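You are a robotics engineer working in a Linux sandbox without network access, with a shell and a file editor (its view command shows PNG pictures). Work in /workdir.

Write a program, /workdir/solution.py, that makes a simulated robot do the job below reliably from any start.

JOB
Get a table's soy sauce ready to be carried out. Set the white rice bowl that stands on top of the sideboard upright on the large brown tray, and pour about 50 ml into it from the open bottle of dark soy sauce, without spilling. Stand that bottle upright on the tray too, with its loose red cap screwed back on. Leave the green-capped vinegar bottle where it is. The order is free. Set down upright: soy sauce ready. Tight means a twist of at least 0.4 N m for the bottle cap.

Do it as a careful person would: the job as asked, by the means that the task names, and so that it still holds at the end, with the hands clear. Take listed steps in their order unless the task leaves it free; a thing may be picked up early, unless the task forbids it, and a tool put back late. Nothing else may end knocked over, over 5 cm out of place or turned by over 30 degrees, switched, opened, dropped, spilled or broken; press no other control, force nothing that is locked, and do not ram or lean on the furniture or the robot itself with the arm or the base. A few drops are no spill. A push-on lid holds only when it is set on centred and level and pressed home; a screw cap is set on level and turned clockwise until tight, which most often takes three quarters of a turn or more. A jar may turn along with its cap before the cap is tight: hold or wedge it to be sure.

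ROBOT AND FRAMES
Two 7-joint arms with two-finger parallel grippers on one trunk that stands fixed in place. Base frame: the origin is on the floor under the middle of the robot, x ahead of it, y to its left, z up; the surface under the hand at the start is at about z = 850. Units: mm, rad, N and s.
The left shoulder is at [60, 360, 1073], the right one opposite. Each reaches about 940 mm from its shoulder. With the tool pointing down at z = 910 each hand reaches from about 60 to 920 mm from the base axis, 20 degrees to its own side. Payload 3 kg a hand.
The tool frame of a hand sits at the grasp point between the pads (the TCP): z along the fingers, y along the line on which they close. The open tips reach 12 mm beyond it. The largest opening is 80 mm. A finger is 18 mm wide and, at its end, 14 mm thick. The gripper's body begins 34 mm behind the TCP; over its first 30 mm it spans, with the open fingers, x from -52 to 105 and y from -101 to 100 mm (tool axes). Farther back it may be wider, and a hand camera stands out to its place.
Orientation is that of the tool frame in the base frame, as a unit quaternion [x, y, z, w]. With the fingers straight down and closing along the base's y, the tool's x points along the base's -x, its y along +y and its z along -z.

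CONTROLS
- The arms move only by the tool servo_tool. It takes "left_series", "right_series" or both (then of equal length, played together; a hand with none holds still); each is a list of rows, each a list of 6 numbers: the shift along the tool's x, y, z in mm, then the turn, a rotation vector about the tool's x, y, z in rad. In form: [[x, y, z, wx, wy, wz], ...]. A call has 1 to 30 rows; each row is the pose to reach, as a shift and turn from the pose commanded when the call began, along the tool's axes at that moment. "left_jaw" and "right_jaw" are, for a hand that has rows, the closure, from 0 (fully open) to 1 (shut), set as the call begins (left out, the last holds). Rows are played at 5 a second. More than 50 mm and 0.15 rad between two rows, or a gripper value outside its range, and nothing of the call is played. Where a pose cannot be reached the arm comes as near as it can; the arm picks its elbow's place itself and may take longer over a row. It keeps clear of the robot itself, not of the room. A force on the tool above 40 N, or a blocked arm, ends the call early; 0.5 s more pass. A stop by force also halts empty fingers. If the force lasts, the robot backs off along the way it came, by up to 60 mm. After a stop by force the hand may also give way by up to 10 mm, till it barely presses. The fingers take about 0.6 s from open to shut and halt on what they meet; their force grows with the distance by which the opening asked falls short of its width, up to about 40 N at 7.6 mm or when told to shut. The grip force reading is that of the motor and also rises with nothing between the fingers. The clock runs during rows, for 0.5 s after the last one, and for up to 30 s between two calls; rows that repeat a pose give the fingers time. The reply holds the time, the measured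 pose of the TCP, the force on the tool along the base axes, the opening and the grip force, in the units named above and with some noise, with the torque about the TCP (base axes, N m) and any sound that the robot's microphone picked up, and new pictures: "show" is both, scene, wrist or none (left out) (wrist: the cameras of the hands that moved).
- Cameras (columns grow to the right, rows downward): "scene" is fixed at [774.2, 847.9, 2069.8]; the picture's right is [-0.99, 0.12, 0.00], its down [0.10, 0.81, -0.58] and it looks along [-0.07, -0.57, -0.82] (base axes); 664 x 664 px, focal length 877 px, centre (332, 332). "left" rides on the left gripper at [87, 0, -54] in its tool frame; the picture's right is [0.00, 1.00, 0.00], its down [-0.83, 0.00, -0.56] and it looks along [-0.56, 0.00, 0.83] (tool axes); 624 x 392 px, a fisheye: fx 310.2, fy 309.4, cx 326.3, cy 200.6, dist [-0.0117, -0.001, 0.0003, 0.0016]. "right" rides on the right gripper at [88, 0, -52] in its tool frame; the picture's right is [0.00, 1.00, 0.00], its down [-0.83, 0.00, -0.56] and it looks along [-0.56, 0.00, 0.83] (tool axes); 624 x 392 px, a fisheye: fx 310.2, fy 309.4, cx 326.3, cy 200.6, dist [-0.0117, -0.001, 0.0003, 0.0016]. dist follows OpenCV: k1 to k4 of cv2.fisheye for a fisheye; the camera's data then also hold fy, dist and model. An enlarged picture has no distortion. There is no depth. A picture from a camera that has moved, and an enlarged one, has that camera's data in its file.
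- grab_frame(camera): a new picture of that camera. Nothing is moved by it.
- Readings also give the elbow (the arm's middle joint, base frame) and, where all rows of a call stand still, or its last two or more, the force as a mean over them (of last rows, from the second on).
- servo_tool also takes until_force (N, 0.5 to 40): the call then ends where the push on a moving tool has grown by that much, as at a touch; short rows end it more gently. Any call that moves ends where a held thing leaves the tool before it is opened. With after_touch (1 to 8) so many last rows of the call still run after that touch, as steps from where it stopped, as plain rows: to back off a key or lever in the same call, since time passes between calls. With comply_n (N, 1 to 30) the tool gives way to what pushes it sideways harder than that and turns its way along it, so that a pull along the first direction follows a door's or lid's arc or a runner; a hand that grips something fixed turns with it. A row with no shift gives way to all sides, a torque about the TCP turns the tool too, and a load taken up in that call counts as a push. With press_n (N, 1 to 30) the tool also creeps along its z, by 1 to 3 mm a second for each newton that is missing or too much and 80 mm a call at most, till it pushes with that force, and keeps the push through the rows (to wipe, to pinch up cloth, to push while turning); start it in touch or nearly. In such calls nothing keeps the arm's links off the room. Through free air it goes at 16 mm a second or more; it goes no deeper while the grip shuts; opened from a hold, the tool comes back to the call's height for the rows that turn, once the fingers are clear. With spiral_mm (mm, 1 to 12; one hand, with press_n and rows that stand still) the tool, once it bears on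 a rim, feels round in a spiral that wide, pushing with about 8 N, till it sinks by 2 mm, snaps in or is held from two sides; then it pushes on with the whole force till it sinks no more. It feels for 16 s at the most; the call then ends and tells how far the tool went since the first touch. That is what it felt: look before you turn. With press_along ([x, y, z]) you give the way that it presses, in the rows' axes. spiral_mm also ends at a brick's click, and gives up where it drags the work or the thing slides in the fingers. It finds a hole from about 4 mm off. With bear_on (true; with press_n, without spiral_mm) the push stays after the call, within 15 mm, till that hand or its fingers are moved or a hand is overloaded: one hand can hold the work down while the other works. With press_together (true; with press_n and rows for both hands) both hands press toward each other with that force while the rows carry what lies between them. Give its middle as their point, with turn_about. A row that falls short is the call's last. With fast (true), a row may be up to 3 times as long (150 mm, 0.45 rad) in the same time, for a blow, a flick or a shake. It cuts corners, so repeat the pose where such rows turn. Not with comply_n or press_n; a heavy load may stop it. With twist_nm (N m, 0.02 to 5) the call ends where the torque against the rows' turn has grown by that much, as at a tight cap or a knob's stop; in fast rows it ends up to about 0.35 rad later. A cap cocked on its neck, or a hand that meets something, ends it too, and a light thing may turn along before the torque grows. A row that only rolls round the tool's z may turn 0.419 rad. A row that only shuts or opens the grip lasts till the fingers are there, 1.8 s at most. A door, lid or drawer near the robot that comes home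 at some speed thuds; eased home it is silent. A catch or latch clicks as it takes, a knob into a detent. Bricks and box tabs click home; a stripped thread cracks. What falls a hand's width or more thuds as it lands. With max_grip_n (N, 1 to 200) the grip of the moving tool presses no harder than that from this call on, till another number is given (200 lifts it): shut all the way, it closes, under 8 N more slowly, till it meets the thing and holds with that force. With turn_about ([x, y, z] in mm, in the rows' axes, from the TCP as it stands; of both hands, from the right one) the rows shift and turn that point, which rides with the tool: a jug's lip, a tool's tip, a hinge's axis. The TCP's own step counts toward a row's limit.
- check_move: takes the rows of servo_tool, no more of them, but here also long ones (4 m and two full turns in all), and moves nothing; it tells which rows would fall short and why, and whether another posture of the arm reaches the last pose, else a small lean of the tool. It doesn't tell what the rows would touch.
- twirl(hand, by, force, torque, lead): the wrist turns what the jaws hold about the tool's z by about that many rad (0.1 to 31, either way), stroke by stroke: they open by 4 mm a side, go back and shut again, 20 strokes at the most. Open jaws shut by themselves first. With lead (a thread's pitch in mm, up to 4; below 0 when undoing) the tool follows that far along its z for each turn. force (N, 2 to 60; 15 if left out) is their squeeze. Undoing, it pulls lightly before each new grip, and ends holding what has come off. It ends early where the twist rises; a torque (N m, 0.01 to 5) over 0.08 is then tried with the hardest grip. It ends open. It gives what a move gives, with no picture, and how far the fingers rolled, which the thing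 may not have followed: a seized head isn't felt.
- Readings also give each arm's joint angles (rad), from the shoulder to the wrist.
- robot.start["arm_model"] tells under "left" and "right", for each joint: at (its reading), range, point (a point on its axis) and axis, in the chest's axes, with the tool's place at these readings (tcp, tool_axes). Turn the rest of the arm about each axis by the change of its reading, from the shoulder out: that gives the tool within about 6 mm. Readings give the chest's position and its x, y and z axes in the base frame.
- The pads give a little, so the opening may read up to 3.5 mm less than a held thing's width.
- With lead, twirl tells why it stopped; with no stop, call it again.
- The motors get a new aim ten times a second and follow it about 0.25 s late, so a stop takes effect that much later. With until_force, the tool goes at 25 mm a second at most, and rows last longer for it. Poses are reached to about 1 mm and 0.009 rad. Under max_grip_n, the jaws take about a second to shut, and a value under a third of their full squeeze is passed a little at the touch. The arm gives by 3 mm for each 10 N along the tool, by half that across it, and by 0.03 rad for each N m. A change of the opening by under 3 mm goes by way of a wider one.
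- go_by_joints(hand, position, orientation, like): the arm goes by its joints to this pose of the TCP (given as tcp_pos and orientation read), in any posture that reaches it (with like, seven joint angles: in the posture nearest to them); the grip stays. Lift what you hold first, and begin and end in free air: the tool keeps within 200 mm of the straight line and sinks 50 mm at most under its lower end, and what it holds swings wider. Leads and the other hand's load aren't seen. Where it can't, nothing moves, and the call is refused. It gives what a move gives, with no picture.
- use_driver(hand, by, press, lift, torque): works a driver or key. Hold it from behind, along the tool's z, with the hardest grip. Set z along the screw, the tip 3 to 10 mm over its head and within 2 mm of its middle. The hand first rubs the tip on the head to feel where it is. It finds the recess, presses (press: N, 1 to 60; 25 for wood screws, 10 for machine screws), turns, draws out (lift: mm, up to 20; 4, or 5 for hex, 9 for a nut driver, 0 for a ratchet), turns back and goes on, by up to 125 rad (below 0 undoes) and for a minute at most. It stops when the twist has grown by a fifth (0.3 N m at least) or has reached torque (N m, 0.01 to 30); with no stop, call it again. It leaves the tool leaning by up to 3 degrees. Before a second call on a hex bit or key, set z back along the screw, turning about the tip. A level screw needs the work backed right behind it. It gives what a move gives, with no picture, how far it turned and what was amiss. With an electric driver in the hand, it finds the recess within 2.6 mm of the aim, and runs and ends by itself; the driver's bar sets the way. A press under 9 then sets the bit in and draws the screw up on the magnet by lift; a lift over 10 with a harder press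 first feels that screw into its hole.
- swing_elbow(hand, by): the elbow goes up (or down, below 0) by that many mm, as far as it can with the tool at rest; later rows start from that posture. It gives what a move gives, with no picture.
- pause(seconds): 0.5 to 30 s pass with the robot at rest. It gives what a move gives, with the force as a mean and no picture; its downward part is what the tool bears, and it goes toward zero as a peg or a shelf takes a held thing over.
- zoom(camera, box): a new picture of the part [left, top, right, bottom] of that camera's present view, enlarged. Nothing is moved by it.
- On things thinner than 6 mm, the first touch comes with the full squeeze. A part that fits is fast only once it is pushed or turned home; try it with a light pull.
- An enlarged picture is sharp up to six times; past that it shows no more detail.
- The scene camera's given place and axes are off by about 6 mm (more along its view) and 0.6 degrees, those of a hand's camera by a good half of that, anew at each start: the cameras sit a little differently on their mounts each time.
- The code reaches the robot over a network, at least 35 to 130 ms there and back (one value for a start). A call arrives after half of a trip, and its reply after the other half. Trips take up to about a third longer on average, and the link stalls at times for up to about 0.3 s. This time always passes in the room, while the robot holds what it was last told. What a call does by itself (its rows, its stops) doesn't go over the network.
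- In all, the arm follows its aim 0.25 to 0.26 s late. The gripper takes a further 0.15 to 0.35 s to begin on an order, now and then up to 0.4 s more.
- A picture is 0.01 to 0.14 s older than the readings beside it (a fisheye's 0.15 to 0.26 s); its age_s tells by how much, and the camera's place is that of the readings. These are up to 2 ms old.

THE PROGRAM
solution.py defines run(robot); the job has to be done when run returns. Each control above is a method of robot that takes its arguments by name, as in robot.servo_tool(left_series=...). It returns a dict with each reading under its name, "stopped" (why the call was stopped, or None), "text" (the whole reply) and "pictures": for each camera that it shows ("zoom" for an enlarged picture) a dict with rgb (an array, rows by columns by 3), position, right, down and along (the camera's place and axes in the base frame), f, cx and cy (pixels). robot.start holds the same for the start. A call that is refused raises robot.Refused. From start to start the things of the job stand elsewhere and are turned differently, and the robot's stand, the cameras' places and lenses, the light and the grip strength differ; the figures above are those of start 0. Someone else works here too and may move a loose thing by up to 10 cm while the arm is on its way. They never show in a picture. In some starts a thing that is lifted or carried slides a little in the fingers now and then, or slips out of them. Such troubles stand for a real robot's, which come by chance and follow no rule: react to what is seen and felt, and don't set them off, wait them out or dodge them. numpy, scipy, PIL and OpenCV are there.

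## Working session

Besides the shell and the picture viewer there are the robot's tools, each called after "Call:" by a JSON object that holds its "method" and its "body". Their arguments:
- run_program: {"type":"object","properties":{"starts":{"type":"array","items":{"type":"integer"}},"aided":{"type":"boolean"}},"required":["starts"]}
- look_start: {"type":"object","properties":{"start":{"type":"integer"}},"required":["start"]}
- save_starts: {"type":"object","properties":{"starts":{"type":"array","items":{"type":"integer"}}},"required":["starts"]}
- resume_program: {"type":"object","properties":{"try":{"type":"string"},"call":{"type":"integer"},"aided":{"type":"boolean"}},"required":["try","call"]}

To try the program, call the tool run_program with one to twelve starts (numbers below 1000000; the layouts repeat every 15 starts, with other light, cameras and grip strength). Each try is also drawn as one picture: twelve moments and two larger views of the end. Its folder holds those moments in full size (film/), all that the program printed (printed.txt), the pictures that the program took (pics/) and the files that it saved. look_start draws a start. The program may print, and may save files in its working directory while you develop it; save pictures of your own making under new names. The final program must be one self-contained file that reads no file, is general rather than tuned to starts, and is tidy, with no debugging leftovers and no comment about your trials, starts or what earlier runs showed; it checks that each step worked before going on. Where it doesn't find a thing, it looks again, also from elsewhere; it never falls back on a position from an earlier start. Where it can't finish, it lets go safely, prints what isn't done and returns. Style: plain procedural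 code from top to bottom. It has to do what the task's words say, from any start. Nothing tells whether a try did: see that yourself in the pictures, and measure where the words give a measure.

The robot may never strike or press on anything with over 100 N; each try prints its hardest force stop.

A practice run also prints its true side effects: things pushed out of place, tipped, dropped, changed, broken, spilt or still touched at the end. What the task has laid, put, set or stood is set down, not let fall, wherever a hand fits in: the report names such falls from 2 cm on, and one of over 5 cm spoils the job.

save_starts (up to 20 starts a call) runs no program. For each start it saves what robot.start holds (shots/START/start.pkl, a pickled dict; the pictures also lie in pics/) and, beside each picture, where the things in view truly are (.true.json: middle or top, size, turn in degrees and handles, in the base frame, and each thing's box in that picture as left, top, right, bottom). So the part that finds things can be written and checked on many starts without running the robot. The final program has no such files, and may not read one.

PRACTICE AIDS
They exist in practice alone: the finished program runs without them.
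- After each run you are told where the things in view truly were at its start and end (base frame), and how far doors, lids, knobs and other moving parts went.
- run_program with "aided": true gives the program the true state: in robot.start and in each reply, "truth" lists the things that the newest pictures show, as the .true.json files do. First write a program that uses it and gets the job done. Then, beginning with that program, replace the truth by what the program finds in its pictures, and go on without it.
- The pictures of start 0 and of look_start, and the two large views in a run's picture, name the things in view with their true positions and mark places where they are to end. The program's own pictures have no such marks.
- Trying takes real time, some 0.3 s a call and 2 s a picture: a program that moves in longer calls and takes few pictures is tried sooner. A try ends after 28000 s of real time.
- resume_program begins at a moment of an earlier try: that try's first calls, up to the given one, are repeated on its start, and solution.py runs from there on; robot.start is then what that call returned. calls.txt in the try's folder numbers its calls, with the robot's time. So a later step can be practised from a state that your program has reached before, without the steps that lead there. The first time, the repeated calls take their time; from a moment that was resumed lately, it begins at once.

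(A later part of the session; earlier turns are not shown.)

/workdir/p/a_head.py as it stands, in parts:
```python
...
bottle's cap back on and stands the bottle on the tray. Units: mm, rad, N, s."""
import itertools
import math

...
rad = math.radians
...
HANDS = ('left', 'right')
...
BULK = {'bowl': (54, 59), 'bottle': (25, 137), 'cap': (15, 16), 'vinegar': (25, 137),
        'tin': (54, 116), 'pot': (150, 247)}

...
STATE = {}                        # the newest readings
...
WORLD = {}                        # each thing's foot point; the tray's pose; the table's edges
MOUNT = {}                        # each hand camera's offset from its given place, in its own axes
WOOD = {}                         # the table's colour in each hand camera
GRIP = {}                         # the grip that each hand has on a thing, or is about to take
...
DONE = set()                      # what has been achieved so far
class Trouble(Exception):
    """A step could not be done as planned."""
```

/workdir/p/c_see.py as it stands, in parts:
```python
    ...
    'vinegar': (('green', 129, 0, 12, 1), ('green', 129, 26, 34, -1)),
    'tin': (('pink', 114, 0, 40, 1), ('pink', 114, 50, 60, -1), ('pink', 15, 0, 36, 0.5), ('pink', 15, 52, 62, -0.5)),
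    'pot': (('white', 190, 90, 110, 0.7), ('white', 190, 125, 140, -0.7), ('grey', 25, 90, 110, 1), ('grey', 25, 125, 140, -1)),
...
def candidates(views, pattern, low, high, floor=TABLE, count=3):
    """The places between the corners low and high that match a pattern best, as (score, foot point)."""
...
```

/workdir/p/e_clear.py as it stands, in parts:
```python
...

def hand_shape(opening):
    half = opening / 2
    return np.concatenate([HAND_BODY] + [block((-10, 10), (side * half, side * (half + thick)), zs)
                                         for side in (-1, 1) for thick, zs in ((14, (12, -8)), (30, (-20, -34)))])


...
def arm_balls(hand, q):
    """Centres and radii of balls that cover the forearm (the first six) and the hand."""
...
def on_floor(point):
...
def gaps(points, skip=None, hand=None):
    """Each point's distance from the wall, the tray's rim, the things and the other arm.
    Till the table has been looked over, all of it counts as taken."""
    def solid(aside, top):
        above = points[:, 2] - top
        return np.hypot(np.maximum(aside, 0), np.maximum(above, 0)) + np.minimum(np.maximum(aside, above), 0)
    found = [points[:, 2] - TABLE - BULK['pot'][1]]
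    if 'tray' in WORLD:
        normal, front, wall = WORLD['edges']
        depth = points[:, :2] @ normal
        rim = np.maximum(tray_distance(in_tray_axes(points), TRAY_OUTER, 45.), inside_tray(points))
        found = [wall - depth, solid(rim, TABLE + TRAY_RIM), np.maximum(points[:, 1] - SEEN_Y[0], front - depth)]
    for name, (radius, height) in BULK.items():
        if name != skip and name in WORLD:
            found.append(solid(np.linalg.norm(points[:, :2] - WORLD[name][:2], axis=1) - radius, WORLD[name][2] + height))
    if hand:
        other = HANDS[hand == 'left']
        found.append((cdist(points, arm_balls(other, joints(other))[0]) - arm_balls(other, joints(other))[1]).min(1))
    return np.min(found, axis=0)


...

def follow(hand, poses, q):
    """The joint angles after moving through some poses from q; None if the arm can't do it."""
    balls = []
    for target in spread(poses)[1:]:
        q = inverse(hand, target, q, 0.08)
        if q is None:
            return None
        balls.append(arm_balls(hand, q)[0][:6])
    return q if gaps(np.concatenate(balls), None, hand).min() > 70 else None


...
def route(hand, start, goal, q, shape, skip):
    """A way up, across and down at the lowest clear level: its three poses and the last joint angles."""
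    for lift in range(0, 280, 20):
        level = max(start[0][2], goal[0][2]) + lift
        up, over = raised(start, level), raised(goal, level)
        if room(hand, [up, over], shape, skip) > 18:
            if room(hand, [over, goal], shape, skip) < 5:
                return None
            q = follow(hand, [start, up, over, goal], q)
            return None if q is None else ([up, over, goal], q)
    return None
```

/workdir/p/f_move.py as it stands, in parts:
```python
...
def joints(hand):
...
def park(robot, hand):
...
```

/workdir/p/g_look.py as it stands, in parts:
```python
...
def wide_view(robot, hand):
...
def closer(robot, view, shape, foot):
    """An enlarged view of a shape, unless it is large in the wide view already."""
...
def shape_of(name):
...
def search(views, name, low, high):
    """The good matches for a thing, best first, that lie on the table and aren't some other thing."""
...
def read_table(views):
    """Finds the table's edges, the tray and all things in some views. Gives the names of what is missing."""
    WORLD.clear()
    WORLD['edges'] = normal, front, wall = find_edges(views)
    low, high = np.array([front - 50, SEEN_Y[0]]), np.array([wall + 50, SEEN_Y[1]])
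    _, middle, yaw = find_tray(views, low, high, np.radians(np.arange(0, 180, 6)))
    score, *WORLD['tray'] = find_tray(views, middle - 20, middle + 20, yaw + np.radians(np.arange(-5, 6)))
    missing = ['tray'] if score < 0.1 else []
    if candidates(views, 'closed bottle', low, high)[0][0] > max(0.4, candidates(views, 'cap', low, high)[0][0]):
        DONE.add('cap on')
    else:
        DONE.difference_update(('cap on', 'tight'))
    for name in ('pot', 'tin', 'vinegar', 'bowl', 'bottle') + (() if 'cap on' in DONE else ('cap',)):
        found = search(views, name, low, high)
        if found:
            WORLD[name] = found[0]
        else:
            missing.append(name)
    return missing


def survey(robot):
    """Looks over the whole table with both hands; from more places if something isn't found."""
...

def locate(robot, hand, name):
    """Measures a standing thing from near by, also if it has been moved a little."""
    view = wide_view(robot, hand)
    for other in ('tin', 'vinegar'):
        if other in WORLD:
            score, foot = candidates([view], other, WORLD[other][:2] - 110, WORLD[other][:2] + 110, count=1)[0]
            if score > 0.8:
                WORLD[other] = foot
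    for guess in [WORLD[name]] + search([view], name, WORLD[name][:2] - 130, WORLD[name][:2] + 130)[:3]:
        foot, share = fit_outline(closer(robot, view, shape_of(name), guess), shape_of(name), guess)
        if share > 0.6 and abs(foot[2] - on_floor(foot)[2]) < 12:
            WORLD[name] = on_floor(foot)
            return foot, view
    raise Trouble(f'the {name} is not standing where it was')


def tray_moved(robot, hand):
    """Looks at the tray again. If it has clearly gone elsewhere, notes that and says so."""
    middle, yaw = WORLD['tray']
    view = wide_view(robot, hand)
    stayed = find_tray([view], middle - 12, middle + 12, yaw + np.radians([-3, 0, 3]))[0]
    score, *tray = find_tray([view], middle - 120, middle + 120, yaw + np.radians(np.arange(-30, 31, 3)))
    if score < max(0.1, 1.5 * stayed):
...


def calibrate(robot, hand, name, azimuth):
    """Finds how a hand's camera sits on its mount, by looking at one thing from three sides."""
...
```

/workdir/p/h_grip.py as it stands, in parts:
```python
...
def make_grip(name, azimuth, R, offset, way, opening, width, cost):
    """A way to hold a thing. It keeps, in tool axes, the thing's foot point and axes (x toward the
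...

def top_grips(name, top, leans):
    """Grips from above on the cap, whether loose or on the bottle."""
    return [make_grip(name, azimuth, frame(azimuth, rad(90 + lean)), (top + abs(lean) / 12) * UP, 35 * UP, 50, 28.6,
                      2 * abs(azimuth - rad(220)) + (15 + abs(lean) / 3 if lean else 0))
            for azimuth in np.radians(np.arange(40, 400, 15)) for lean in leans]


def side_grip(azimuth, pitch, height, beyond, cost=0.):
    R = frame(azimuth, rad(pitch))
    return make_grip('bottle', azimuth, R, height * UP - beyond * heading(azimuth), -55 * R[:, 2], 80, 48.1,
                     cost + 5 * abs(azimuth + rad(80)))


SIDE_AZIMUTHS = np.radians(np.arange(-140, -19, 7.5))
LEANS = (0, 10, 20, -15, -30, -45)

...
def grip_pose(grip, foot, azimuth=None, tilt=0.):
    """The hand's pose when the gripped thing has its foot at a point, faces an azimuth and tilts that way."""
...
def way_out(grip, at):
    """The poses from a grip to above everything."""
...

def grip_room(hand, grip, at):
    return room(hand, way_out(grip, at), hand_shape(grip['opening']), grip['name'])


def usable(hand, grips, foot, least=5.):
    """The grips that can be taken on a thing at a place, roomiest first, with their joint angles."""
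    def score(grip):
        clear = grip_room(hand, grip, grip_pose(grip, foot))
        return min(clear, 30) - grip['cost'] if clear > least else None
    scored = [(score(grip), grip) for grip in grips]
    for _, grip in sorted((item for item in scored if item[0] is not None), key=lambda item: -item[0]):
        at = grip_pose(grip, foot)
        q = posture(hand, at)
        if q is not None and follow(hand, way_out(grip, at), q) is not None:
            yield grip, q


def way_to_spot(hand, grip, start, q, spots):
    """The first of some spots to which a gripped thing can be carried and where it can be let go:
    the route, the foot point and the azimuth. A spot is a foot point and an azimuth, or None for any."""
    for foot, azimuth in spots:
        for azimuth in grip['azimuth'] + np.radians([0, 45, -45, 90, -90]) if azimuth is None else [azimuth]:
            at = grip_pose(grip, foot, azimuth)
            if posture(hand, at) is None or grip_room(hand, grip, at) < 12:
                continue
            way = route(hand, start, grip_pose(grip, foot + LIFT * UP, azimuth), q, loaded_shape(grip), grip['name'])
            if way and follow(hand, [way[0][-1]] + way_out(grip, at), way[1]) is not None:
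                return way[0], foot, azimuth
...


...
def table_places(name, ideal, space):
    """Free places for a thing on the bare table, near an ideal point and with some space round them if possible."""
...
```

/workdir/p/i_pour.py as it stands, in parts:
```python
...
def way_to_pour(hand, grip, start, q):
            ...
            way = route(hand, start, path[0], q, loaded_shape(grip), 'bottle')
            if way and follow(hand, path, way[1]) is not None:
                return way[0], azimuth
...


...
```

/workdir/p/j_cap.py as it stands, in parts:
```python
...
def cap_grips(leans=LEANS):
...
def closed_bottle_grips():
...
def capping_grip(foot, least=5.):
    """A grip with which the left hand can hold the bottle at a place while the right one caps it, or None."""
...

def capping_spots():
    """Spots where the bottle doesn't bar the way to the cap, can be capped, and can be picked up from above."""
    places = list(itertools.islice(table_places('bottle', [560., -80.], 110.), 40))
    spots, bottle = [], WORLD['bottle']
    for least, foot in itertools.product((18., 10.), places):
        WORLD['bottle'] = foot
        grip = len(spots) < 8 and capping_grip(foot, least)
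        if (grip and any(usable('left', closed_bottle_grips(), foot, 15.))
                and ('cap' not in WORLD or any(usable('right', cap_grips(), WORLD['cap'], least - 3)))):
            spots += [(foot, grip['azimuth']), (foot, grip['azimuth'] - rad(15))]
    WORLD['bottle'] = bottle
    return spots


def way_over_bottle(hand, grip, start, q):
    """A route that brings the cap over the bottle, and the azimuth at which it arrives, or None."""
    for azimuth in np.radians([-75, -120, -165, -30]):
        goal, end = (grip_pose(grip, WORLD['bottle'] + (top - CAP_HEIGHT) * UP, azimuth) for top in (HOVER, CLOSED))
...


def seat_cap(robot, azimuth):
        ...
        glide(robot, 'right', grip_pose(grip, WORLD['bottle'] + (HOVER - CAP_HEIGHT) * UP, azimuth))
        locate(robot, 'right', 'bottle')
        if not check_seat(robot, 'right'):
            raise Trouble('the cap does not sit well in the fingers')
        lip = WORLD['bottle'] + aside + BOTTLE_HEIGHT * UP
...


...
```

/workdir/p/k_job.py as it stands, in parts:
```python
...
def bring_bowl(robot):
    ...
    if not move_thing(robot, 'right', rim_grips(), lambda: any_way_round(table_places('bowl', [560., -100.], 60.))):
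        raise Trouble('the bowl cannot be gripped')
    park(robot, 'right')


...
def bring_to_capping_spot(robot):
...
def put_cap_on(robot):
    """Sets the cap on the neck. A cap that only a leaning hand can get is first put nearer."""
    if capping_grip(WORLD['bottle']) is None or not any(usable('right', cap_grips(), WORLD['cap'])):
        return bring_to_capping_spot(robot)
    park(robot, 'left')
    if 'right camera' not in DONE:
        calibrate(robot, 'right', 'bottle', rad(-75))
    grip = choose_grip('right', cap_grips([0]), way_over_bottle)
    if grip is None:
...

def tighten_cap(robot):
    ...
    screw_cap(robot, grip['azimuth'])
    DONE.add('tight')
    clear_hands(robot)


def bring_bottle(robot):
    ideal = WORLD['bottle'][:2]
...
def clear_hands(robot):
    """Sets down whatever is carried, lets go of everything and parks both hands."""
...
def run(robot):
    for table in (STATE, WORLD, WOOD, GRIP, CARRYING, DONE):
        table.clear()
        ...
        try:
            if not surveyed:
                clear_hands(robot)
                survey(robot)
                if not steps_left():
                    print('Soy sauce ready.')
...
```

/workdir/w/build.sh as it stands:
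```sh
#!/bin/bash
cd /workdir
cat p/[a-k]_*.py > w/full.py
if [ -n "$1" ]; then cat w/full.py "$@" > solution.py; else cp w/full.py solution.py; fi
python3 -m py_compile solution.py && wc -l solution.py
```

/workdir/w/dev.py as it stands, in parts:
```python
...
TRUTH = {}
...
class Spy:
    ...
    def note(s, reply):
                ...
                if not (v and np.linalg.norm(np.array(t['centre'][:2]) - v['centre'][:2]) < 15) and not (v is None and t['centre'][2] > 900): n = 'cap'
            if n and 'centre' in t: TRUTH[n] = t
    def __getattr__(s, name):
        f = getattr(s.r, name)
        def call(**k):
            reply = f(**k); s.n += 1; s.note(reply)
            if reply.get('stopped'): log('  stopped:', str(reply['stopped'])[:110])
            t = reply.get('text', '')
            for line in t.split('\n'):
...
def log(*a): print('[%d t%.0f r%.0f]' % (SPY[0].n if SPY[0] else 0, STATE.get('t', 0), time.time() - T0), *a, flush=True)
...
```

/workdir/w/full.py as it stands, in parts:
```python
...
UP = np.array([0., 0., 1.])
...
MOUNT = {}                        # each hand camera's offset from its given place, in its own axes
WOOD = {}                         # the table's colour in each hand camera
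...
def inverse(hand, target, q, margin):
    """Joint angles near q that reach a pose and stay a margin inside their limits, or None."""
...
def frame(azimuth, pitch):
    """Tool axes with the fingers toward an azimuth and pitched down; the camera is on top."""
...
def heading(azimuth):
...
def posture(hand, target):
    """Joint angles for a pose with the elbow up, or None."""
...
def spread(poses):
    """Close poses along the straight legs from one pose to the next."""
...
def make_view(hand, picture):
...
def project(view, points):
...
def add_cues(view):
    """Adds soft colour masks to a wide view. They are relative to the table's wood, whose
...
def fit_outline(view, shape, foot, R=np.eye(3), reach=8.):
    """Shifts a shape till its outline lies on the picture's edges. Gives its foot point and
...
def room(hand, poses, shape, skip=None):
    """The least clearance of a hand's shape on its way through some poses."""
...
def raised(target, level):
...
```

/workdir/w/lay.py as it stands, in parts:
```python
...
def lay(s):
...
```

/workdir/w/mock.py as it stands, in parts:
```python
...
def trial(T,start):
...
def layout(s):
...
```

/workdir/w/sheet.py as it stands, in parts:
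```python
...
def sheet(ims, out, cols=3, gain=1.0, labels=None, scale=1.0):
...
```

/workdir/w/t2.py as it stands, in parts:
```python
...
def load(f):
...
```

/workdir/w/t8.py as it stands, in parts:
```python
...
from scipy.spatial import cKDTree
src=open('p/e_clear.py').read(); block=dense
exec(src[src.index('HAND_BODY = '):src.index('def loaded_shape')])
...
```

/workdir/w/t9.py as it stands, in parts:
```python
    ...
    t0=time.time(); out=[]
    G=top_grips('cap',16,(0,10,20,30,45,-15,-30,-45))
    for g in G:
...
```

```bash
cd /workdir; cat w/t1.py | head -40; python3 - <<'E'
import sys; sys.path.insert(0,'w')
from lay import lay
for s in (0,9,11,7): print(s,list(lay(s).get('tea tin',{}).values())[:1],list(lay(s).get('lid',{}).values())[:1])
E
cat > w/t10.py <<'E'
import pickle,sys,glob
sys.path.insert(0,'w'); from lay import lay
from sheet import sheet
exec(open('w/full.py').read())
ims=[]
for s in (9,11,0):
    S=pickle.load(open(glob.glob(f'runs/01[23]_start{s}/saved.pkl')[0],'rb')); MOUNT.update(left=np.zeros(3),right=np.zeros(3)); WOOD.clear()
    pot=list(lay(s)['electric cooking pot'].values())[0]['centre']; tin=np.array([pot[0]+107,pot[1]+390,850.])
    for k,h in (('L2','left'),('R1','right'),('R2','right')):
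        pic=S[k]; pic=pic['pictures'][h] if 'pictures' in pic else pic
        v=add_cues(make_view(h,pic)); u,w=project(v,tin+50*UP).astype(int)
        for im in (v['rgb'],np.dstack([v['pink']*255]*3)):
            im=cv2.copyMakeBorder(im,60,60,60,60,0); ims.append(im[w:w+120,u:u+120].astype(np.uint8))
sheet(ims,'pics/a.png',6,1.5,None,2.2)
E
python3 w/t10.py
```

```text
import pickle,glob,sys,time
sys.path.insert(0,'w'); from lay import lay
exec(open('p/a_head.py').read()); exec(open('p/c_see.py').read())
np.set_printoptions(precision=1,suppress=True,linewidth=220)
for s in range(15):
    t0=time.time()
    S=pickle.load(open(glob.glob(f'runs/01[23]_start{s}/saved.pkl')[0],'rb')); o=lay(s)
    g=lambda n:np.array(list(o[n].values())[0]['centre'],float)
    pot=g('electric cooking pot')
    T=dict(bowl=g('rice bowl'),cap=g('red cap'),vinegar=g('vinegar bottle'),tin=pot+[107,390,0],pot=pot,bottle=g('soy sauce bottle'))
    WOOD.clear(); MOUNT.update(left=np.zeros(3),right=np.zeros(3))
    V={k:add_cues(make_view(h,S[k]['pictures'][h])) for k,h in (('L1','left'),('L2','left'),('R1','right'),('R2','right'))}
    n,front,wall=find_edges([V['L2'],V['R1']])
    out=f'{s:2d} edge {math.degrees(math.atan2(n[1],n[0])):.0f} {front-(pot[0]-271):.0f} {wall-front:.0f}'
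    for name in T:
        c=candidates(list(V.values()),name,[front+10,-600],[wall-20,600])
        out+=f' | {name} '+' '.join('%.2f(%s)'%(sc,('%d,%d'%tuple((p-T[name])[:2]) if np.linalg.norm((p-T[name])[:2])<40 else '*')) for sc,p in c[:3 if name=='bottle' else 2])
    sc,p,yaw=find_tray([V['L1'],V['L2']],[front+100,-100],[wall-100,600],np.radians(np.arange(0,180,3)))
    t=list(o['canteen tray'].values())[0]
    print(out,'| tray %.2f'%sc,p-t['centre'][:2],'%.0f'%((math.degrees(yaw)-t['yaw']+90)%180-90),'%.1fs'%(time.time()-t0))
0 [{'name': 'tea tin', 'centre': [928.0, -80.0, 906.0], 'size': [74.0, 74.0, 113.0], 'yaw': -95.0, 'tilt': 0, 'foot_top_z': [850.0, 963.0], 'box': [139, 256, 203, 306]}] [{'name': 'lid', 'centre': [928.0, -80.0, 957.0], 'size': [82.0, 82.0, 18.0], 'yaw': -95.0, 'tilt': 0, 'foot_top_z': [948.0, 966.0], 'box': [158, 302, 167, 317]}]
9 [{'name': 'tea tin', 'centre': [878.0, -30.0, 906.0], 'size': [74.0, 74.0, 113.0], 'yaw': -95.0, 'tilt': 0, 'foot_top_z': [850.0, 963.0], 'box': [142, 238, 212, 293]}] [{'name': 'lid', 'centre': [878.0, -30.0, 957.0], 'size': [82.0, 82.0, 18.0], 'yaw': -95.0, 'tilt': 0, 'foot_top_z': [948.0, 966.0], 'box': [181, 322, 221, 353]}]
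11 [{'name': 'tea tin', 'centre': [878.0, -80.0, 906.0], 'size': [74.0, 74.0, 113.0], 'yaw': -95.0, 'tilt': 0, 'foot_top_z': [850.0, 963.0], 'box': [98, 232, 155, 292]}] [{'name': 'lid', 'centre': [878.0, -80.0, 957.0], 'size': [82.0, 82.0, 18.0], 'yaw': -95.0, 'tilt': 0, 'foot_top_z': [948.0, 966.0], 'box': [84, 273, 137, 318]}]
7 [{'name': 'tea tin', 'centre': [828.0, -130.0, 906.0], 'size': [74.0, 74.0, 113.0], 'yaw': -95.0, 'tilt': 0, 'foot_top_z': [850.0, 963.0], 'box': [127, 209, 186, 272]}] [{'name': 'lid', 'centre': [828.0, -130.0, 957.0], 'size': [82.0, 82.0, 18.0], 'yaw': -95.0, 'tilt': 0, 'foot_top_z': [948.0, 966.0], 'box': [121, 241, 169, 283]}]
```

View /workdir/pics/a.png

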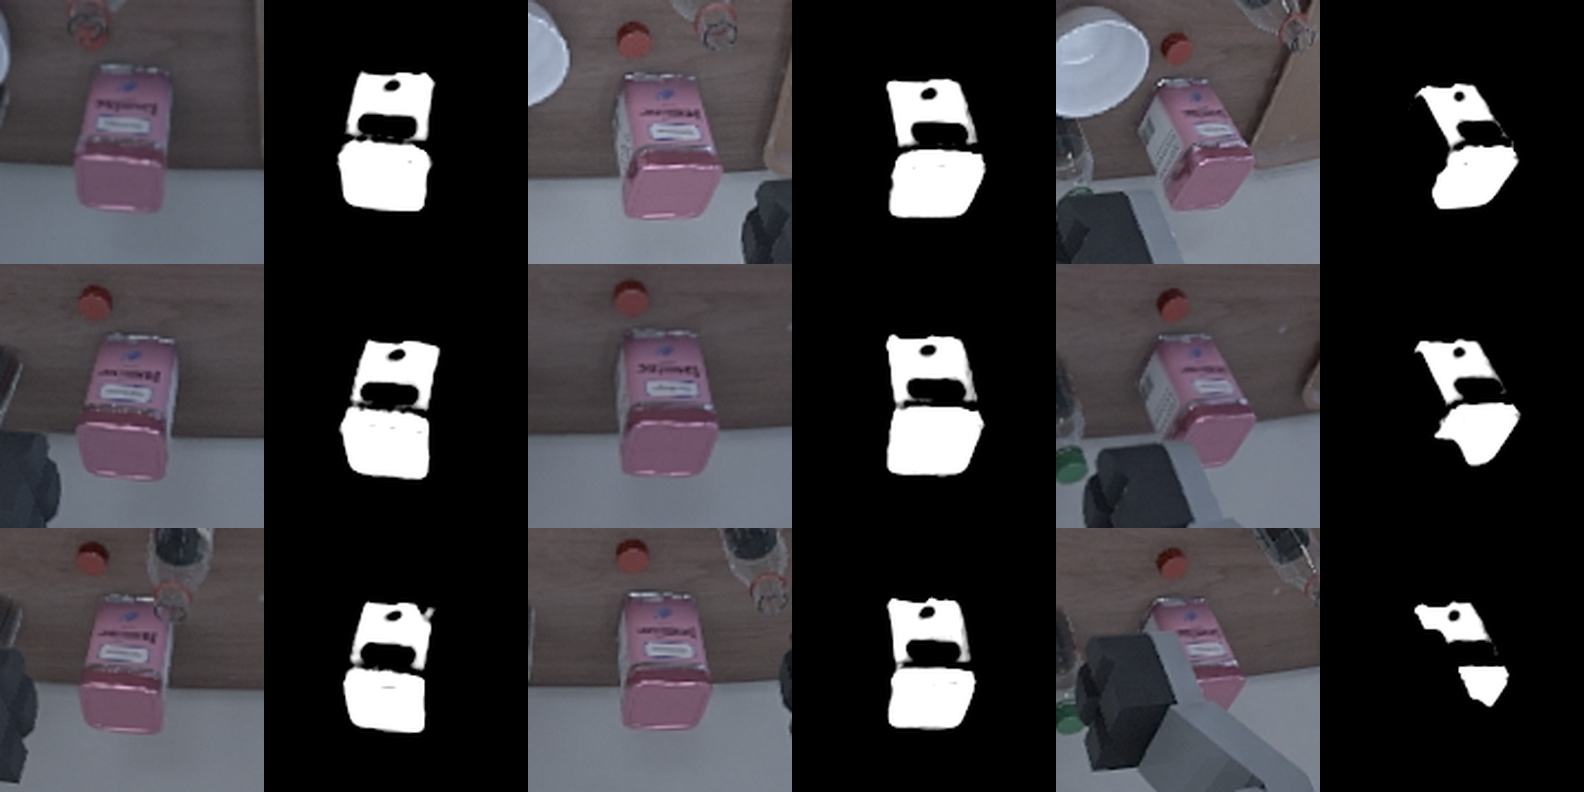

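```bash
cd /workdir; cat > w/ed.py <<'E'
def sub(f,old,new):
    f='/workdir/'+f; s=open(f).read(); assert s.count(old)==1,(f,old,s.count(old)); open(f,'w').write(s.replace(old,new))
def cut(f,a,b,new):
    f='/workdir/'+f; s=open(f).read(); i=s.index(a); j=s.index(b,i) if b else len(s); open(f,'w').write(s[:i]+new+s[j:])
E
python3 - <<'E'
import sys; sys.path.insert(0,'w'); from ed import *
sub('p/c_see.py',"""(('pink', 114, 0, 40, 1), ('pink', 114, 50, 60, -1), ('pink', 15, 0, 36, 0.5), ('pink', 15, 52, 62, -0.5)),""","""(('pink', 107, 0, 44, 1), ('pink', 107, 50, 60, -1)),""")
sub('p/a_head.py',"'tin': (54, 116)","'tin': (52, 116)")
cut('p/h_grip.py','def top_grips','def side_grip','''def top_grips(name, top, leans):
    """Grips from above on the cap, whether loose or on the bottle. A hand that leans toward its
    camera also grips a little to that side, which keeps its back off a neighbour."""
    return [make_grip(name, azimuth, frame(azimuth, rad(90 + lean)),
                      (top + abs(lean) / 9) * UP + max(lean, 0) / 4 * heading(azimuth), 35 * UP, 50, 28.6,
                      2 * abs(azimuth - rad(220)) + (12 + abs(lean) / 4 if lean else 0))
            for azimuth in np.radians(np.arange(40, 400, 15)) for lean in leans]


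''')
sub('p/h_grip.py',"LEANS = (0, 10, 20, -15, -30, -45)","LEANS = (0, 12, 24, -20, -40)")
E
w/build.sh; sed -i 's/(0,10,20,30,45,-15,-30,-45)/LEANS/' w/t9.py; export OMP_NUM_THREADS=1; python3 w/t9.py | cut -c1-170 & python3 w/t1.py | sed -E 's/.*(cap [^|]*).*(tin [^|]*).*/\1 \2/'; wait
```

```text
1266 solution.py
0 cap [ 835. -110.] tin [928. -80.] vin [ 915. -230.] 14 [(20, 205, 114), (20, 190, 114), (17, 220, 114), (17, 175, 114), (16, 160, 114)] level [] 0.8
1 cap [ 656. -160.] tin [ 878. -130.] vin [ 736. -280.] 102 [(79, 130, 102), (76, 145, 114), (76, 145, 102), (75, 160, 114), (75, 160, 102)] level [(66, 130, 90), (65, 14
2 cap [ 778. -110.] tin [878. -80.] vin [ 858. -230.] 18 [(27, 190, 114), (24, 175, 114), (23, 160, 114), (22, 205, 114), (17, 220, 114)] level [(1, 160, 90)] 0.8
3 cap [ 813. -110.] tin [928. -80.] vin [ 893. -230.] 33 [(41, 190, 114), (38, 175, 114), (37, 160, 114), (27, 325, 50), (27, 190, 102)] level [(13, 220, 90), (13, 205, 9
4 cap [ 733. -110.] tin [928. -80.] vin [ 813. -230.] 93 [(90, 160, 114), (90, 145, 114), (76, 145, 102), (75, 160, 102), (72, 355, 50)] level [(57, 145, 90), (51, 160, 9
5 cap [670. -23.] tin [828. -30.] vin [ 750. -143.] 82 [(78, 160, 114), (76, 145, 114), (67, 175, 114), (64, 160, 102), (64, 145, 102)] level [(51, 160, 90), (43, 145, 90
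6 cap [ 638. -160.] tin [ 828. -130.] vin [ 718. -280.] 99 [(90, 160, 114), (90, 145, 114), (75, 160, 102), (74, 145, 102), (72, 355, 50)] level [(52, 145, 90), (51, 160,
7 cap [ 670. -129.] tin [ 828. -130.] vin [ 750. -249.] 82 [(77, 160, 114), (76, 145, 114), (67, 175, 114), (63, 160, 102), (62, 145, 102)] level [(51, 160, 90), (39, 145
8 cap [ 770. -160.] tin [928. -80.] vin [ 850. -280.] 88 [(73, 160, 114), (70, 355, 50), (67, 340, 50), (67, 175, 114), (56, 160, 102)] level [(35, 340, 90), (35, 160, 90
9 cap [794. -60.] tin [878. -30.] vin [ 874. -180.] 7 [(12, 205, 114), (11, 190, 114), (9, 220, 114), (8, 235, 114), (8, 175, 114)] level [] 0.9
10 cap [670. -81.] tin [828. -80.] vin [ 750. -201.] 82 [(77, 160, 114), (76, 145, 114), (67, 175, 114), (63, 160, 102), (61, 145, 102)] level [(51, 160, 90), (38, 145, 9
11 cap [ 796. -110.] tin [878. -80.] vin [ 876. -230.] 6 [(11, 205, 114), (9, 190, 114), (7, 220, 114), (6, 235, 114), (6, 175, 114)] level [] 0.8
12 cap [ 720. -112.] tin [ 878. -130.] vin [ 800. -232.] 81 [(79, 160, 114), (77, 145, 114), (67, 175, 114), (65, 160, 102), (65, 145, 102)] level [(51, 160, 90), (48, 14
13 cap [ 685. -110.] tin [878. -80.] vin [ 765. -230.] 98 [(90, 160, 114), (90, 145, 114), (76, 145, 102), (75, 160, 102), (72, 355, 50)] level [(55, 145, 90), (51, 160, 
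14 cap [ 749. -110.] tin [878. -80.] vin [ 829. -230.] 41 [(52, 175, 114), (50, 160, 114), (41, 190, 114), (39, 160, 102), (38, 325, 50)] level [(26, 175, 90), (21, 160, 
cap 0.83(-8,-4) 0.03(*)  tin 0.68(-11,-1) 0.20(*) 
cap 0.94(-1,-2) 0.01(*)  tin 0.79(-1,-2) 0.21(38,-11) 
cap 0.89(-9,-4) 0.02(*)  tin 0.72(-10,-1) 0.21(*) 
cap 0.83(-2,-4) 0.01(*)  tin 0.69(-6,-1) 0.22(33,-10) 
cap 0.89(4,-1) 0.03(*)  tin 0.68(4,2) 0.23(-35,11) 
cap 0.95(0,-1) 0.04(*)  tin 0.83(1,0) 0.24(*) 
cap 0.77(-7,1) 0.01(*)  tin 0.83(-11,1) 0.24(28,-8) 
cap 0.88(1,0) 0.03(*)  tin 0.67(-4,-2) 0.29(35,-11) 
cap 0.69(-6,4) 0.02(*)  tin 0.59(-8,5) 0.20(31,-4) 
cap 0.80(0,-3) 0.05(*)  tin 0.68(-3,-3) 0.22(36,-12) 
cap 0.95(-6,-3) 0.03(*)  tin 0.83(-8,-1) 0.23(31,-10) 
cap 0.90(-3,-1) 0.02(*)  tin 0.77(-4,-1) 0.21(35,-10) 
cap 0.73(-4,-2) 0.04(*)  tin 0.57(-6,-5) 0.23(33,-14) 
cap 0.86(-2,2) 0.03(*)  tin 0.74(-9,5) 0.20(30,-4) 
cap 0.93(-3,-1) 0.03(*)  tin 0.77(-3,2) 0.21(36,-7) 
```

```bash
cd /workdir; python3 - <<'E'
import sys; sys.path.insert(0,'w'); from ed import *
sub('p/a_head.py',"import itertools\n","import heapq\nimport itertools\n")
sub('p/a_head.py',"MOUNT = {} ","ROUGH = {}                        # each thing's foot point as the last survey gave it\nMOUNT = {} ")
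sub('p/c_see.py',"""(('pink', 107, 0, 44, 1), ('pink', 107, 50, 60, -1)),""","""(('pink', 105.5, 0, 44, 1), ('pink', 105.5, 50, 60, -1)),""")
cut('p/h_grip.py','def grip_room','def way_to_spot','''def grip_room(hand, grip, at):
    """The open hand's least clearance at a grip and on its way out."""
    shape = hand_shape(grip['opening']) @ at[1].T
    at, near, above = (p for p, _ in way_out(grip, at))
    return gaps(np.concatenate([p + shape for p in (at, (at + near) / 2, near, above)]), grip['name'], hand).min()


def usable(hand, grips, foot, least=5.):
    """The grips that can be taken on a thing at a place, with their joint angles. The roomy and cheap
    ones come first; a grip's room is only worked out when it could be the next."""
    queue = [(grip['cost'], k, False) for k, grip in enumerate(grips)]
    heapq.heapify(queue)
    while queue:
        cost, k, measured = heapq.heappop(queue)
        at = grip_pose(grips[k], foot)
        if measured:
            q = posture(hand, at)
            if q is not None and follow(hand, way_out(grips[k], at), q) is not None:
                yield grips[k], q
        elif (clear := grip_room(hand, grips[k], at)) > least:
            heapq.heappush(queue, (cost + max(30 - clear, 0), k, True))


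''')
sub('p/e_clear.py','''def hand_shape(opening):''','''@functools.cache
def hand_shape(opening):''')
sub('p/a_head.py',"import heapq\n","import functools\nimport heapq\n")
sub('p/e_clear.py','''        other = HANDS[hand == 'left']
        found.append((cdist(points, arm_balls(other, joints(other))[0]) - arm_balls(other, joints(other))[1]).min(1))
''','''        other = HANDS[hand == 'left']
        centres, radii = arm_balls(other, joints(other))
        found.append((cdist(points, centres) - radii).min(1))
''')
cut('p/j_cap.py','def capping_spots','def way_over_bottle','''def capping_spots():
    """Spots where the bottle doesn't bar the way to the cap, can be capped, and can be picked up from above."""
    places = list(itertools.islice(table_places('bottle', [560., -80.], 110.), 40))
    spots, bottle, cap = [], WORLD.pop('bottle'), WORLD.get('cap')
    on_cap = [] if cap is None else [grip for grip, _ in itertools.islice(usable('right', cap_grips(), cap, 3.), 4)]
    for least, foot in itertools.product((18., 10.), places):
        WORLD['bottle'] = foot
        if len(spots) == 8 or (on_cap and not any(usable('right', on_cap, cap, 3.))):
            continue
        grip = capping_grip(foot, least)
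        if grip and (cap is None or np.linalg.norm(foot - cap) > 120) and any(usable('left', closed_bottle_grips(), foot)):
            spots += [(foot, grip['azimuth']), (foot, grip['azimuth'] - rad(15))]
    WORLD['bottle'] = bottle
    return spots


''')
sub('p/k_job.py',"""not any(usable('right', cap_grips(), WORLD['cap'])):
        return bring_to_capping_spot(robot)
    park(robot, 'left')
    if 'right camera' not in DONE:
        calibrate(robot, 'right', 'bottle', rad(-75))
""","""np.linalg.norm(WORLD['bottle'] - WORLD['cap']) < 90:
        return bring_to_capping_spot(robot)
    if 'right camera' not in DONE:
        calibrate(robot, 'right', 'bottle', rad(-75))
""")
sub('p/k_job.py',"""    locate(robot, 'right', 'bottle')
    park(robot, 'right')
""","""    locate(robot, 'right', 'bottle')
""")
sub('p/k_job.py',"""        raise Trouble('the bowl cannot be gripped')
    park(robot, 'right')
""","""        raise Trouble('the bowl cannot be gripped')
""")
sub('p/k_job.py',"""    DONE.add('tight')
    clear_hands(robot)
""","""    DONE.add('tight')
""")
sub('p/k_job.py',"""            if not surveyed:
                clear_hands(robot)
                survey(robot)
""","""            clear_hands(robot)
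            if not surveyed:
                survey(robot)
""")
sub('p/k_job.py',"(STATE, WORLD, WOOD,","(STATE, WORLD, ROUGH, WOOD,")
sub('p/g_look.py',"""            WORLD[name] = found[0]
""","""            WORLD[name] = ROUGH[name] = found[0]
""")
cut('p/g_look.py','def locate','def tray_moved','''def check_neighbours(view):
    """Notes where the tin and the vinegar bottle are if a view shows them well away from their known places."""
    for name in WORLD.keys() & {'tin', 'vinegar'}:
        score, foot = candidates([view], name, WORLD[name][:2] - 110, WORLD[name][:2] + 110, count=1)[0]
        if score > 0.6 and np.linalg.norm(foot - WORLD[name]) > 30:
            WORLD[name] = ROUGH[name] = foot


def locate(robot, hand, name):
    """Measures a standing thing from near by, also if it has been moved a little."""
    view, shape = wide_view(robot, hand), shape_of(name)
    check_neighbours(view)
    for guess in [WORLD[name]] + search([view], name, WORLD[name][:2] - 130, WORLD[name][:2] + 130)[:3]:
        foot, share = fit_outline(closer(robot, view, shape, guess), shape, guess)
        if share > 0.6 and abs(foot[2] - on_floor(foot)[2]) < 12:
            break
    else:
        raise Trouble(f'the {name} is not standing where it was')
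    WORLD[name] = on_floor(foot)
    # The survey errs alike for things that stand close together.
    if name == 'cap' and np.linalg.norm(WORLD[name] - ROUGH[name]) < 15:
        WORLD.update({other: ROUGH[other] + WORLD[name] - ROUGH[name] for other in WORLD.keys() & {'tin', 'vinegar'}})
    return foot, view


''')
sub('w/dev.py',"""            if n and 'centre' in t: TRUTH[n] = t""","""            if n and 'centre' in t:
                o = TRUTH.get(n); held = [g['name'] for g in GRIP.values()]
                if o and n not in held and not (n == 'cap' and 'cap on' in DONE) and (np.linalg.norm(np.subtract(o['centre'], t['centre'])) > 4 or abs(o.get('tilt', 0) - t.get('tilt', 0)) > 3) and not o.get('held'):
                    log('  JUMP', n, o['centre'], '->', t['centre'], 'tilt', t.get('tilt'))
                TRUTH[n] = dict(t, held=n in held)
        for g in GRIP.values():
            if g['name'] in TRUTH: TRUTH[g['name']]['held'] = True""")
E
export OMP_NUM_THREADS=1; w/build.sh; (timeout 550 python3 w/mock.py 0 1 2 3 4 5 6 > /tmp/m1.txt 2>&1 &) ; timeout 550 python3 w/mock.py 7 8 9 10 11 12 13 14 > /tmp/m2.txt 2>&1; sleep 3; cat /tmp/m1.txt /tmp/m2.txt
```

```text
1284 solution.py
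0 ok  L bowl@599,-185 az180 p90 r110 | L bottle@774,-15 az-102 p12 r20 | R cap@835,-110 az205 p114 r20 | R cap@669,-250 az265 p90 r29 | L bottle@609,-119 az-57 p8 r36 | L bottle@609,-119 az220 p90 r153 | end [700. 300.] [690. 190.] t334 calls 172 cpu5 qm0.22 []
1 ok  R bowl@579,-394 az180 p90 r30 | L bowl@589,-80 az180 p90 r43 | L bottle@734,-139 az-65 p12 r31 | R cap@656,-160 az265 p90 r48 | L bottle@559,-279 az-80 p8 r37 | L bottle@559,-279 az175 p102 r40 | end [670. 330.] [650. 120.] t337 calls 173 cpu8 qm0.18 []
2 ok  L bowl@545,-153 az180 p90 r59 | L bottle@552,20 az-80 p12 r32 | R cap@778,-110 az190 p114 r27 | R cap@629,-220 az205 p90 r30 | L bottle@559,-79 az-72 p8 r34 | L bottle@559,-79 az220 p90 r187 | end [680. 400.] [660. 270.] t340 calls 173 cpu4 qm0.50 []
3 ok  L bowl@673,-221 az195 p90 r35 | L bottle@646,10 az-57 p12 r5 | R cap@813,-110 az190 p102 r27 | R cap@749,-199 az130 p90 r44 | L bottle@609,-159 az-80 p8 r21 | L bottle@609,-159 az220 p90 r122 | end [680. 260.] [760. 170.] t337 calls 171 cpu8 qm0.36 []
4 ok  L bowl@627,-227 az180 p90 r88 | L bottle@820,-19 az-72 p12 r32 | R cap@733,-110 az115 p90 r39 | L bottle@609,-19 az-50 p8 r28 | L bottle@609,-19 az220 p90 r166 | end [680. 370.] [680. 250.] t311 calls 157 cpu3 qm0.20 []
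5 ok  L bowl@526,-68 az180 p90 r82 | L bottle@751,147 az-35 p19 r24 | R cap@670,-23 az160 p90 r33 | L bottle@539,-99 az-80 p8 r38 | L bottle@539,-99 az220 p90 r110 | end [660. 400.] [610. 300.] t308 calls 156 cpu4 qm0.33 []
6 ok  L bowl@519,-293 az180 p90 r50 | L bottle@601,-60 az-80 p12 r37 | R cap@638,-160 az265 p90 r34 | L bottle@529,-49 az-65 p8 r37 | L bottle@529,-49 az220 p90 r173 | end [670. 400.] [680. 220.] t309 calls 157 cpu3 qm0.39 []
7 ok  L bowl@546,-191 az180 p90 r91 | L bottle@702,-36 az-102 p12 r31 | R cap@670,-129 az175 p90 r26 | L bottle@529,-69 az-72 p8 r39 | L bottle@529,-69 az220 p90 r158 | end [660. 400.] [680. 230.] t308 calls 156 cpu3 qm0.56 []
8 ok  L bowl@743,-74 az180 p90 r56 | L bottle@593,-117 az-80 p12 r59 | R cap@770,-160 az160 p90 r35 | L bottle@609,-79 az-57 p8 r26 | L bottle@609,-79 az220 p90 r186 | end [720. 400.] [690. 240.] t309 calls 156 cpu3 qm0.28 []
9 ok  R bowl@776,-176 az105 p90 r26 | L bowl@590,-130 az165 p90 r66 | L bottle@689,-31 az-57 p19 r29 | R cap@794,-60 az205 p114 r12 | R cap@709,-110 az220 p90 r41 | L bottle@559,-139 az-80 p8 r20 | L bottle@559,-139 az220 p90 r99 | end [670. 270.] [640. 160.] t363 calls 186 cpu9 qm0.24 []
10 ok  L bowl@507,-152 az180 p90 r52 | L bottle@490,28 az-80 p12 r42 | R cap@670,-81 az145 p90 r38 | L bottle@519,-79 az-80 p8 r34 | L bottle@519,-79 az220 p90 r137 | end [670. 400.] [680. 260.] t312 calls 156 cpu3 qm0.45 []
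11 ok  L bowl@546,-241 az180 p90 r121 | L bottle@545,120 az-72 p12 r34 | L bottle@569,389 az-72 p12 r31 | R cap@796,-110 az205 p114 r11 | R cap@649,-210 az205 p90 r30 | L bottle@559,-79 az-80 p8 r33 | L bottle@559,-79 az220 p90 r186 | end [780. 370.] [750. 220.] t377 calls 193 cpu6 qm0.48 ['Trying again: no place was found for the bottle.']
12 ok  L bowl@666,-242 az225 p90 r33 | L bottle@645,-85 az-80 p12 r42 | R cap@720,-112 az160 p90 r32 | L bottle@559,-79 az-80 p8 r21 | L bottle@559,-79 az220 p90 r159 | end [680. 370.] [570. 250.] t311 calls 156 cpu3 qm0.51 []
13 ok  L bowl@546,-256 az180 p90 r111 | L bottle@767,-88 az-50 p12 r12 | R cap@685,-110 az115 p90 r37 | L bottle@559,-29 az-65 p8 r33 | L bottle@559,-29 az220 p90 r161 | end [680. 390.] [740. 240.] t314 calls 158 cpu4 qm0.37 []
14 ok  L bowl@682,-231 az195 p90 r61 | L bottle@532,126 az-57 p12 r29 | R cap@749,-110 az175 p90 r26 | L bottle@559,-79 az-57 p8 r19 | L bottle@559,-79 az220 p90 r155 | end [720. 350.] [700. 140.] t307 calls 156 cpu3 qm0.20 []
```

```bash
cd /workdir; cat > w/t11.py <<'E'
import sys; n=int(sys.argv[1]); sys.argv=['x']
exec(open('w/mock.py').read().split("if __name__")[0])
r0=route
def route(hand,start,goal,q,shape,skip):
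    r=r0(hand,start,goal,q,shape,skip)
    if r is None and 'poured' in DONE and skip=='bottle':
        print('route fail',start[0],goal[0],q.round(2).tolist(),[int(room(hand,[raised(start,start[0][2]+l),raised(goal,start[0][2]+l)],shape,skip)) for l in range(0,140,20)])
    return r
log,out,R,dt=trial(layout(n),pickle.load(open(f'shots/{n}/start.pkl','rb')))
E
OMP_NUM_THREADS=1 python3 w/t11.py 11 | head -20
```

```text
(no output)
```

```bash
cd /workdir; sed -i "s/^        print('route fail'/        PR('route fail'/; s/^r0=route/r0=route; import builtins; PR=builtins.print/" w/t11.py; cat >> w/t11.py <<'E'
E
python3 - <<'E'
s=open('/workdir/w/t11.py').read()
s=s.replace("    return r\n","""        np.set_printoptions(precision=2)
        qq=q
        for k,t in enumerate(spread([start,raised(goal,start[0][2]),goal])[1:]):
            q2=inverse(hand,t,qq,0.08)
            if q2 is None: PR('  stuck at',t[0],qq); break
            qq=q2
        else: PR('  arm gaps')
    return r
""")
open('/workdir/w/t11.py','w').write(s)
E
OMP_NUM_THREADS=1 python3 w/t11.py 11 | head -8
```

```text
route fail [780. 392. 988.] [560. -78. 941.] [-0.28, 0.96, -0.09, 1.1, 1.28, 1.79, 1.0] [9, 29, 49, 69, 89, 109, 119]
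  arm gaps
route fail [779.97 392.13 988.12] [ 580.17 -108.01  941.  ] [-0.28, 0.96, -0.09, 1.1, 1.28, 1.79, 1.0] [9, 29, 49, 69, 89, 109, 119]
  arm gaps
```

```bash
cd /workdir; python3 - <<'E'
s=open('/workdir/w/t11.py').read()
s=s.replace("raised(goal,start[0][2]),goal])[1:]):","raised(start,start[0][2]+20),raised(goal,start[0][2]+20),goal])[1:]):").replace("            qq=q2\n","            qq=q2; b=arm_balls(hand,qq)[0][:6]; g=gaps(b,None,hand); PR('   ',t[0],qq,g.min().round(),b[g.argmin()])\n")
open('/workdir/w/t11.py','w').write(s)
E
OMP_NUM_THREADS=1 python3 w/t11.py 11 | head -36
```

```text
route fail [780. 392. 988.] [560. -78. 941.] [-0.28, 0.96, -0.09, 1.1, 1.28, 1.79, 1.0] [9, 29, 49, 69, 89, 109, 119]
    [ 779.97  392.13 1008.12] [-0.29  0.93 -0.09  1.11  1.29  1.8   1.02] 226.0 [ 704.51  584.99 1095.96]
    [ 771.52  374.05 1008.12] [-0.26  0.88 -0.09  1.2   1.29  1.77  0.99] 227.0 [ 698.42  566.74 1098.27]
    [ 763.06  355.97 1008.12] [-0.23  0.83 -0.08  1.29  1.29  1.74  0.96] 228.0 [ 691.94  548.48 1100.19]
    [ 754.61  337.88 1008.12] [-0.21  0.78 -0.08  1.36  1.29  1.71  0.94] 230.0 [ 685.29  530.29 1101.8 ]
    [ 746.16  319.8  1008.12] [-0.19  0.74 -0.08  1.43  1.29  1.69  0.92] 225.0 [ 678.52  512.13 1103.16]
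    [ 737.7   301.72 1008.12] [-0.16  0.7  -0.07  1.5   1.3   1.66  0.9 ] 221.0 [ 671.64  494.01 1104.34]
    [ 729.25  283.64 1008.12] [-0.14  0.66 -0.06  1.55  1.31  1.63  0.89] 218.0 [ 664.67  475.92 1105.37]
    [ 720.79  265.55 1008.12] [-0.12  0.63 -0.05  1.61  1.32  1.6   0.88] 216.0 [ 657.61  457.84 1106.27]
    [ 712.34  247.47 1008.12] [-0.1   0.6  -0.04  1.66  1.33  1.58  0.86] 215.0 [ 650.49  439.78 1107.06]
    [ 703.89  229.39 1008.12] [-0.08  0.57 -0.03  1.7   1.34  1.55  0.85] 216.0 [ 642.96  421.87 1107.76]
    [ 695.43  211.31 1008.12] [-0.06  0.55 -0.02  1.75  1.35  1.52  0.84] 217.0 [ 635.73  403.85 1108.39]
    [ 686.98  193.23 1008.12] [-0.04  0.52 -0.01  1.78  1.36  1.49  0.83] 219.0 [ 628.45  385.84 1108.96]
    [ 678.53  175.14 1008.12] [-0.02  0.5   0.    1.82  1.38  1.47  0.83] 223.0 [ 621.12  367.83 1109.48]
    [ 670.07  157.06 1008.12] [0.   0.48 0.02 1.85 1.4  1.44 0.82] 227.0 [ 613.76  349.83 1109.95]
    [ 661.62  138.98 1008.12] [0.03 0.46 0.03 1.88 1.41 1.41 0.81] 231.0 [ 606.36  331.83 1110.37]
    [ 653.17  120.9  1008.12] [0.05 0.45 0.05 1.91 1.43 1.38 0.81] 215.0 [ 598.93  313.84 1110.77]
    [ 644.71  102.81 1008.12] [0.07 0.43 0.06 1.93 1.45 1.36 0.8 ] 200.0 [ 591.47  295.85 1111.13]
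    [ 636.26   84.73 1008.12] [0.09 0.42 0.08 1.95 1.47 1.33 0.79] 186.0 [ 584.    277.85 1111.46]
    [ 627.8    66.65 1008.12] [0.11 0.41 0.09 1.97 1.49 1.3  0.79] 172.0 [ 576.5   259.86 1111.77]
    [ 619.35   48.57 1008.12] [0.13 0.4  0.11 1.98 1.51 1.27 0.78] 160.0 [ 568.98  241.87 1112.06]
    [ 610.9    30.49 1008.12] [0.15 0.39 0.13 2.   1.54 1.25 0.78] 149.0 [ 561.44  223.87 1112.33]
    [ 602.44   12.4  1008.12] [0.17 0.39 0.14 2.   1.56 1.22 0.78] 140.0 [ 553.89  205.88 1112.58]
    [ 593.99   -5.68 1008.12] [0.2  0.38 0.16 2.01 1.58 1.19 0.77] 133.0 [ 546.33  187.88 1112.83]
    [ 585.54  -23.76 1008.12] [0.22 0.38 0.18 2.01 1.6  1.16 0.77] 129.0 [ 538.76  169.89 1113.05]
    [ 577.08  -41.84 1008.12] [0.24 0.38 0.19 2.01 1.63 1.13 0.77] 127.0 [ 531.18  151.89 1113.27]
    [ 568.63  -59.93 1008.12] [0.26 0.38 0.21 2.01 1.65 1.1  0.76] 126.0 [ 523.58  133.89 1113.48]
    [ 560.17  -78.01 1008.12] [0.29 0.39 0.23 2.01 1.67 1.08 0.76] 127.0 [ 515.98  115.9  1113.67]
    [560.17 -78.01 991.34] [0.29 0.42 0.23 2.   1.68 1.08 0.73] 112.0 [ 518.05  115.25 1098.67]
    [560.17 -78.01 974.56] [0.29 0.45 0.23 1.99 1.69 1.08 0.7 ] 97.0 [ 520.02  114.71 1083.59]
    [560.17 -78.01 957.78] [0.29 0.49 0.22 1.99 1.69 1.08 0.67] 81.0 [ 521.98  114.2  1068.39]
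    [560.17 -78.01 941.  ] [0.29 0.52 0.22 1.98 1.7  1.08 0.64] 66.0 [ 523.93  113.72 1053.09]
  arm gaps
route fail [779.97 392.13 988.12] [ 580.17 -108.01  941.  ] [-0.28, 0.96, -0.09, 1.1, 1.28, 1.79, 1.0] [9, 29, 49, 69, 89, 109, 119]
    [ 779.97  392.13 1008.12] [-0.29  0.93 -0.09  1.11  1.29  1.8   1.02] 226.0 [ 704.51  584.99 1095.96]
    [ 772.57  373.61 1008.12] [-0.26  0.88 -0.09  1.2   1.29  1.77  0.99] 226.0 [ 699.33  566.33 1098.09]
```

```bash
cd /workdir; python3 - <<'E'
import sys; sys.path.insert(0,'w'); from ed import *
sub('p/e_clear.py','def follow(hand, poses, q):','def follow(hand, poses, q, skip=None):')
sub('p/e_clear.py','gaps(np.concatenate(balls), None, hand)','gaps(np.concatenate(balls), skip, hand)')
sub('p/e_clear.py','follow(hand, [start, up, over, goal], q)','follow(hand, [start, up, over, goal], q, skip)')
sub('p/h_grip.py','way_out(grip, at), way[1]) is not None',"way_out(grip, at), way[1], grip['name']) is not None")
sub('p/i_pour.py','follow(hand, path, way[1]) is',"follow(hand, path, way[1], 'bottle') is")
E
export OMP_NUM_THREADS=1; w/build.sh w/dev.py; nohup nice python3 w/mock.py 11 $(seq 15 104) > /tmp/m3.txt 2>&1 &
```

```text
1369 solution.py
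```

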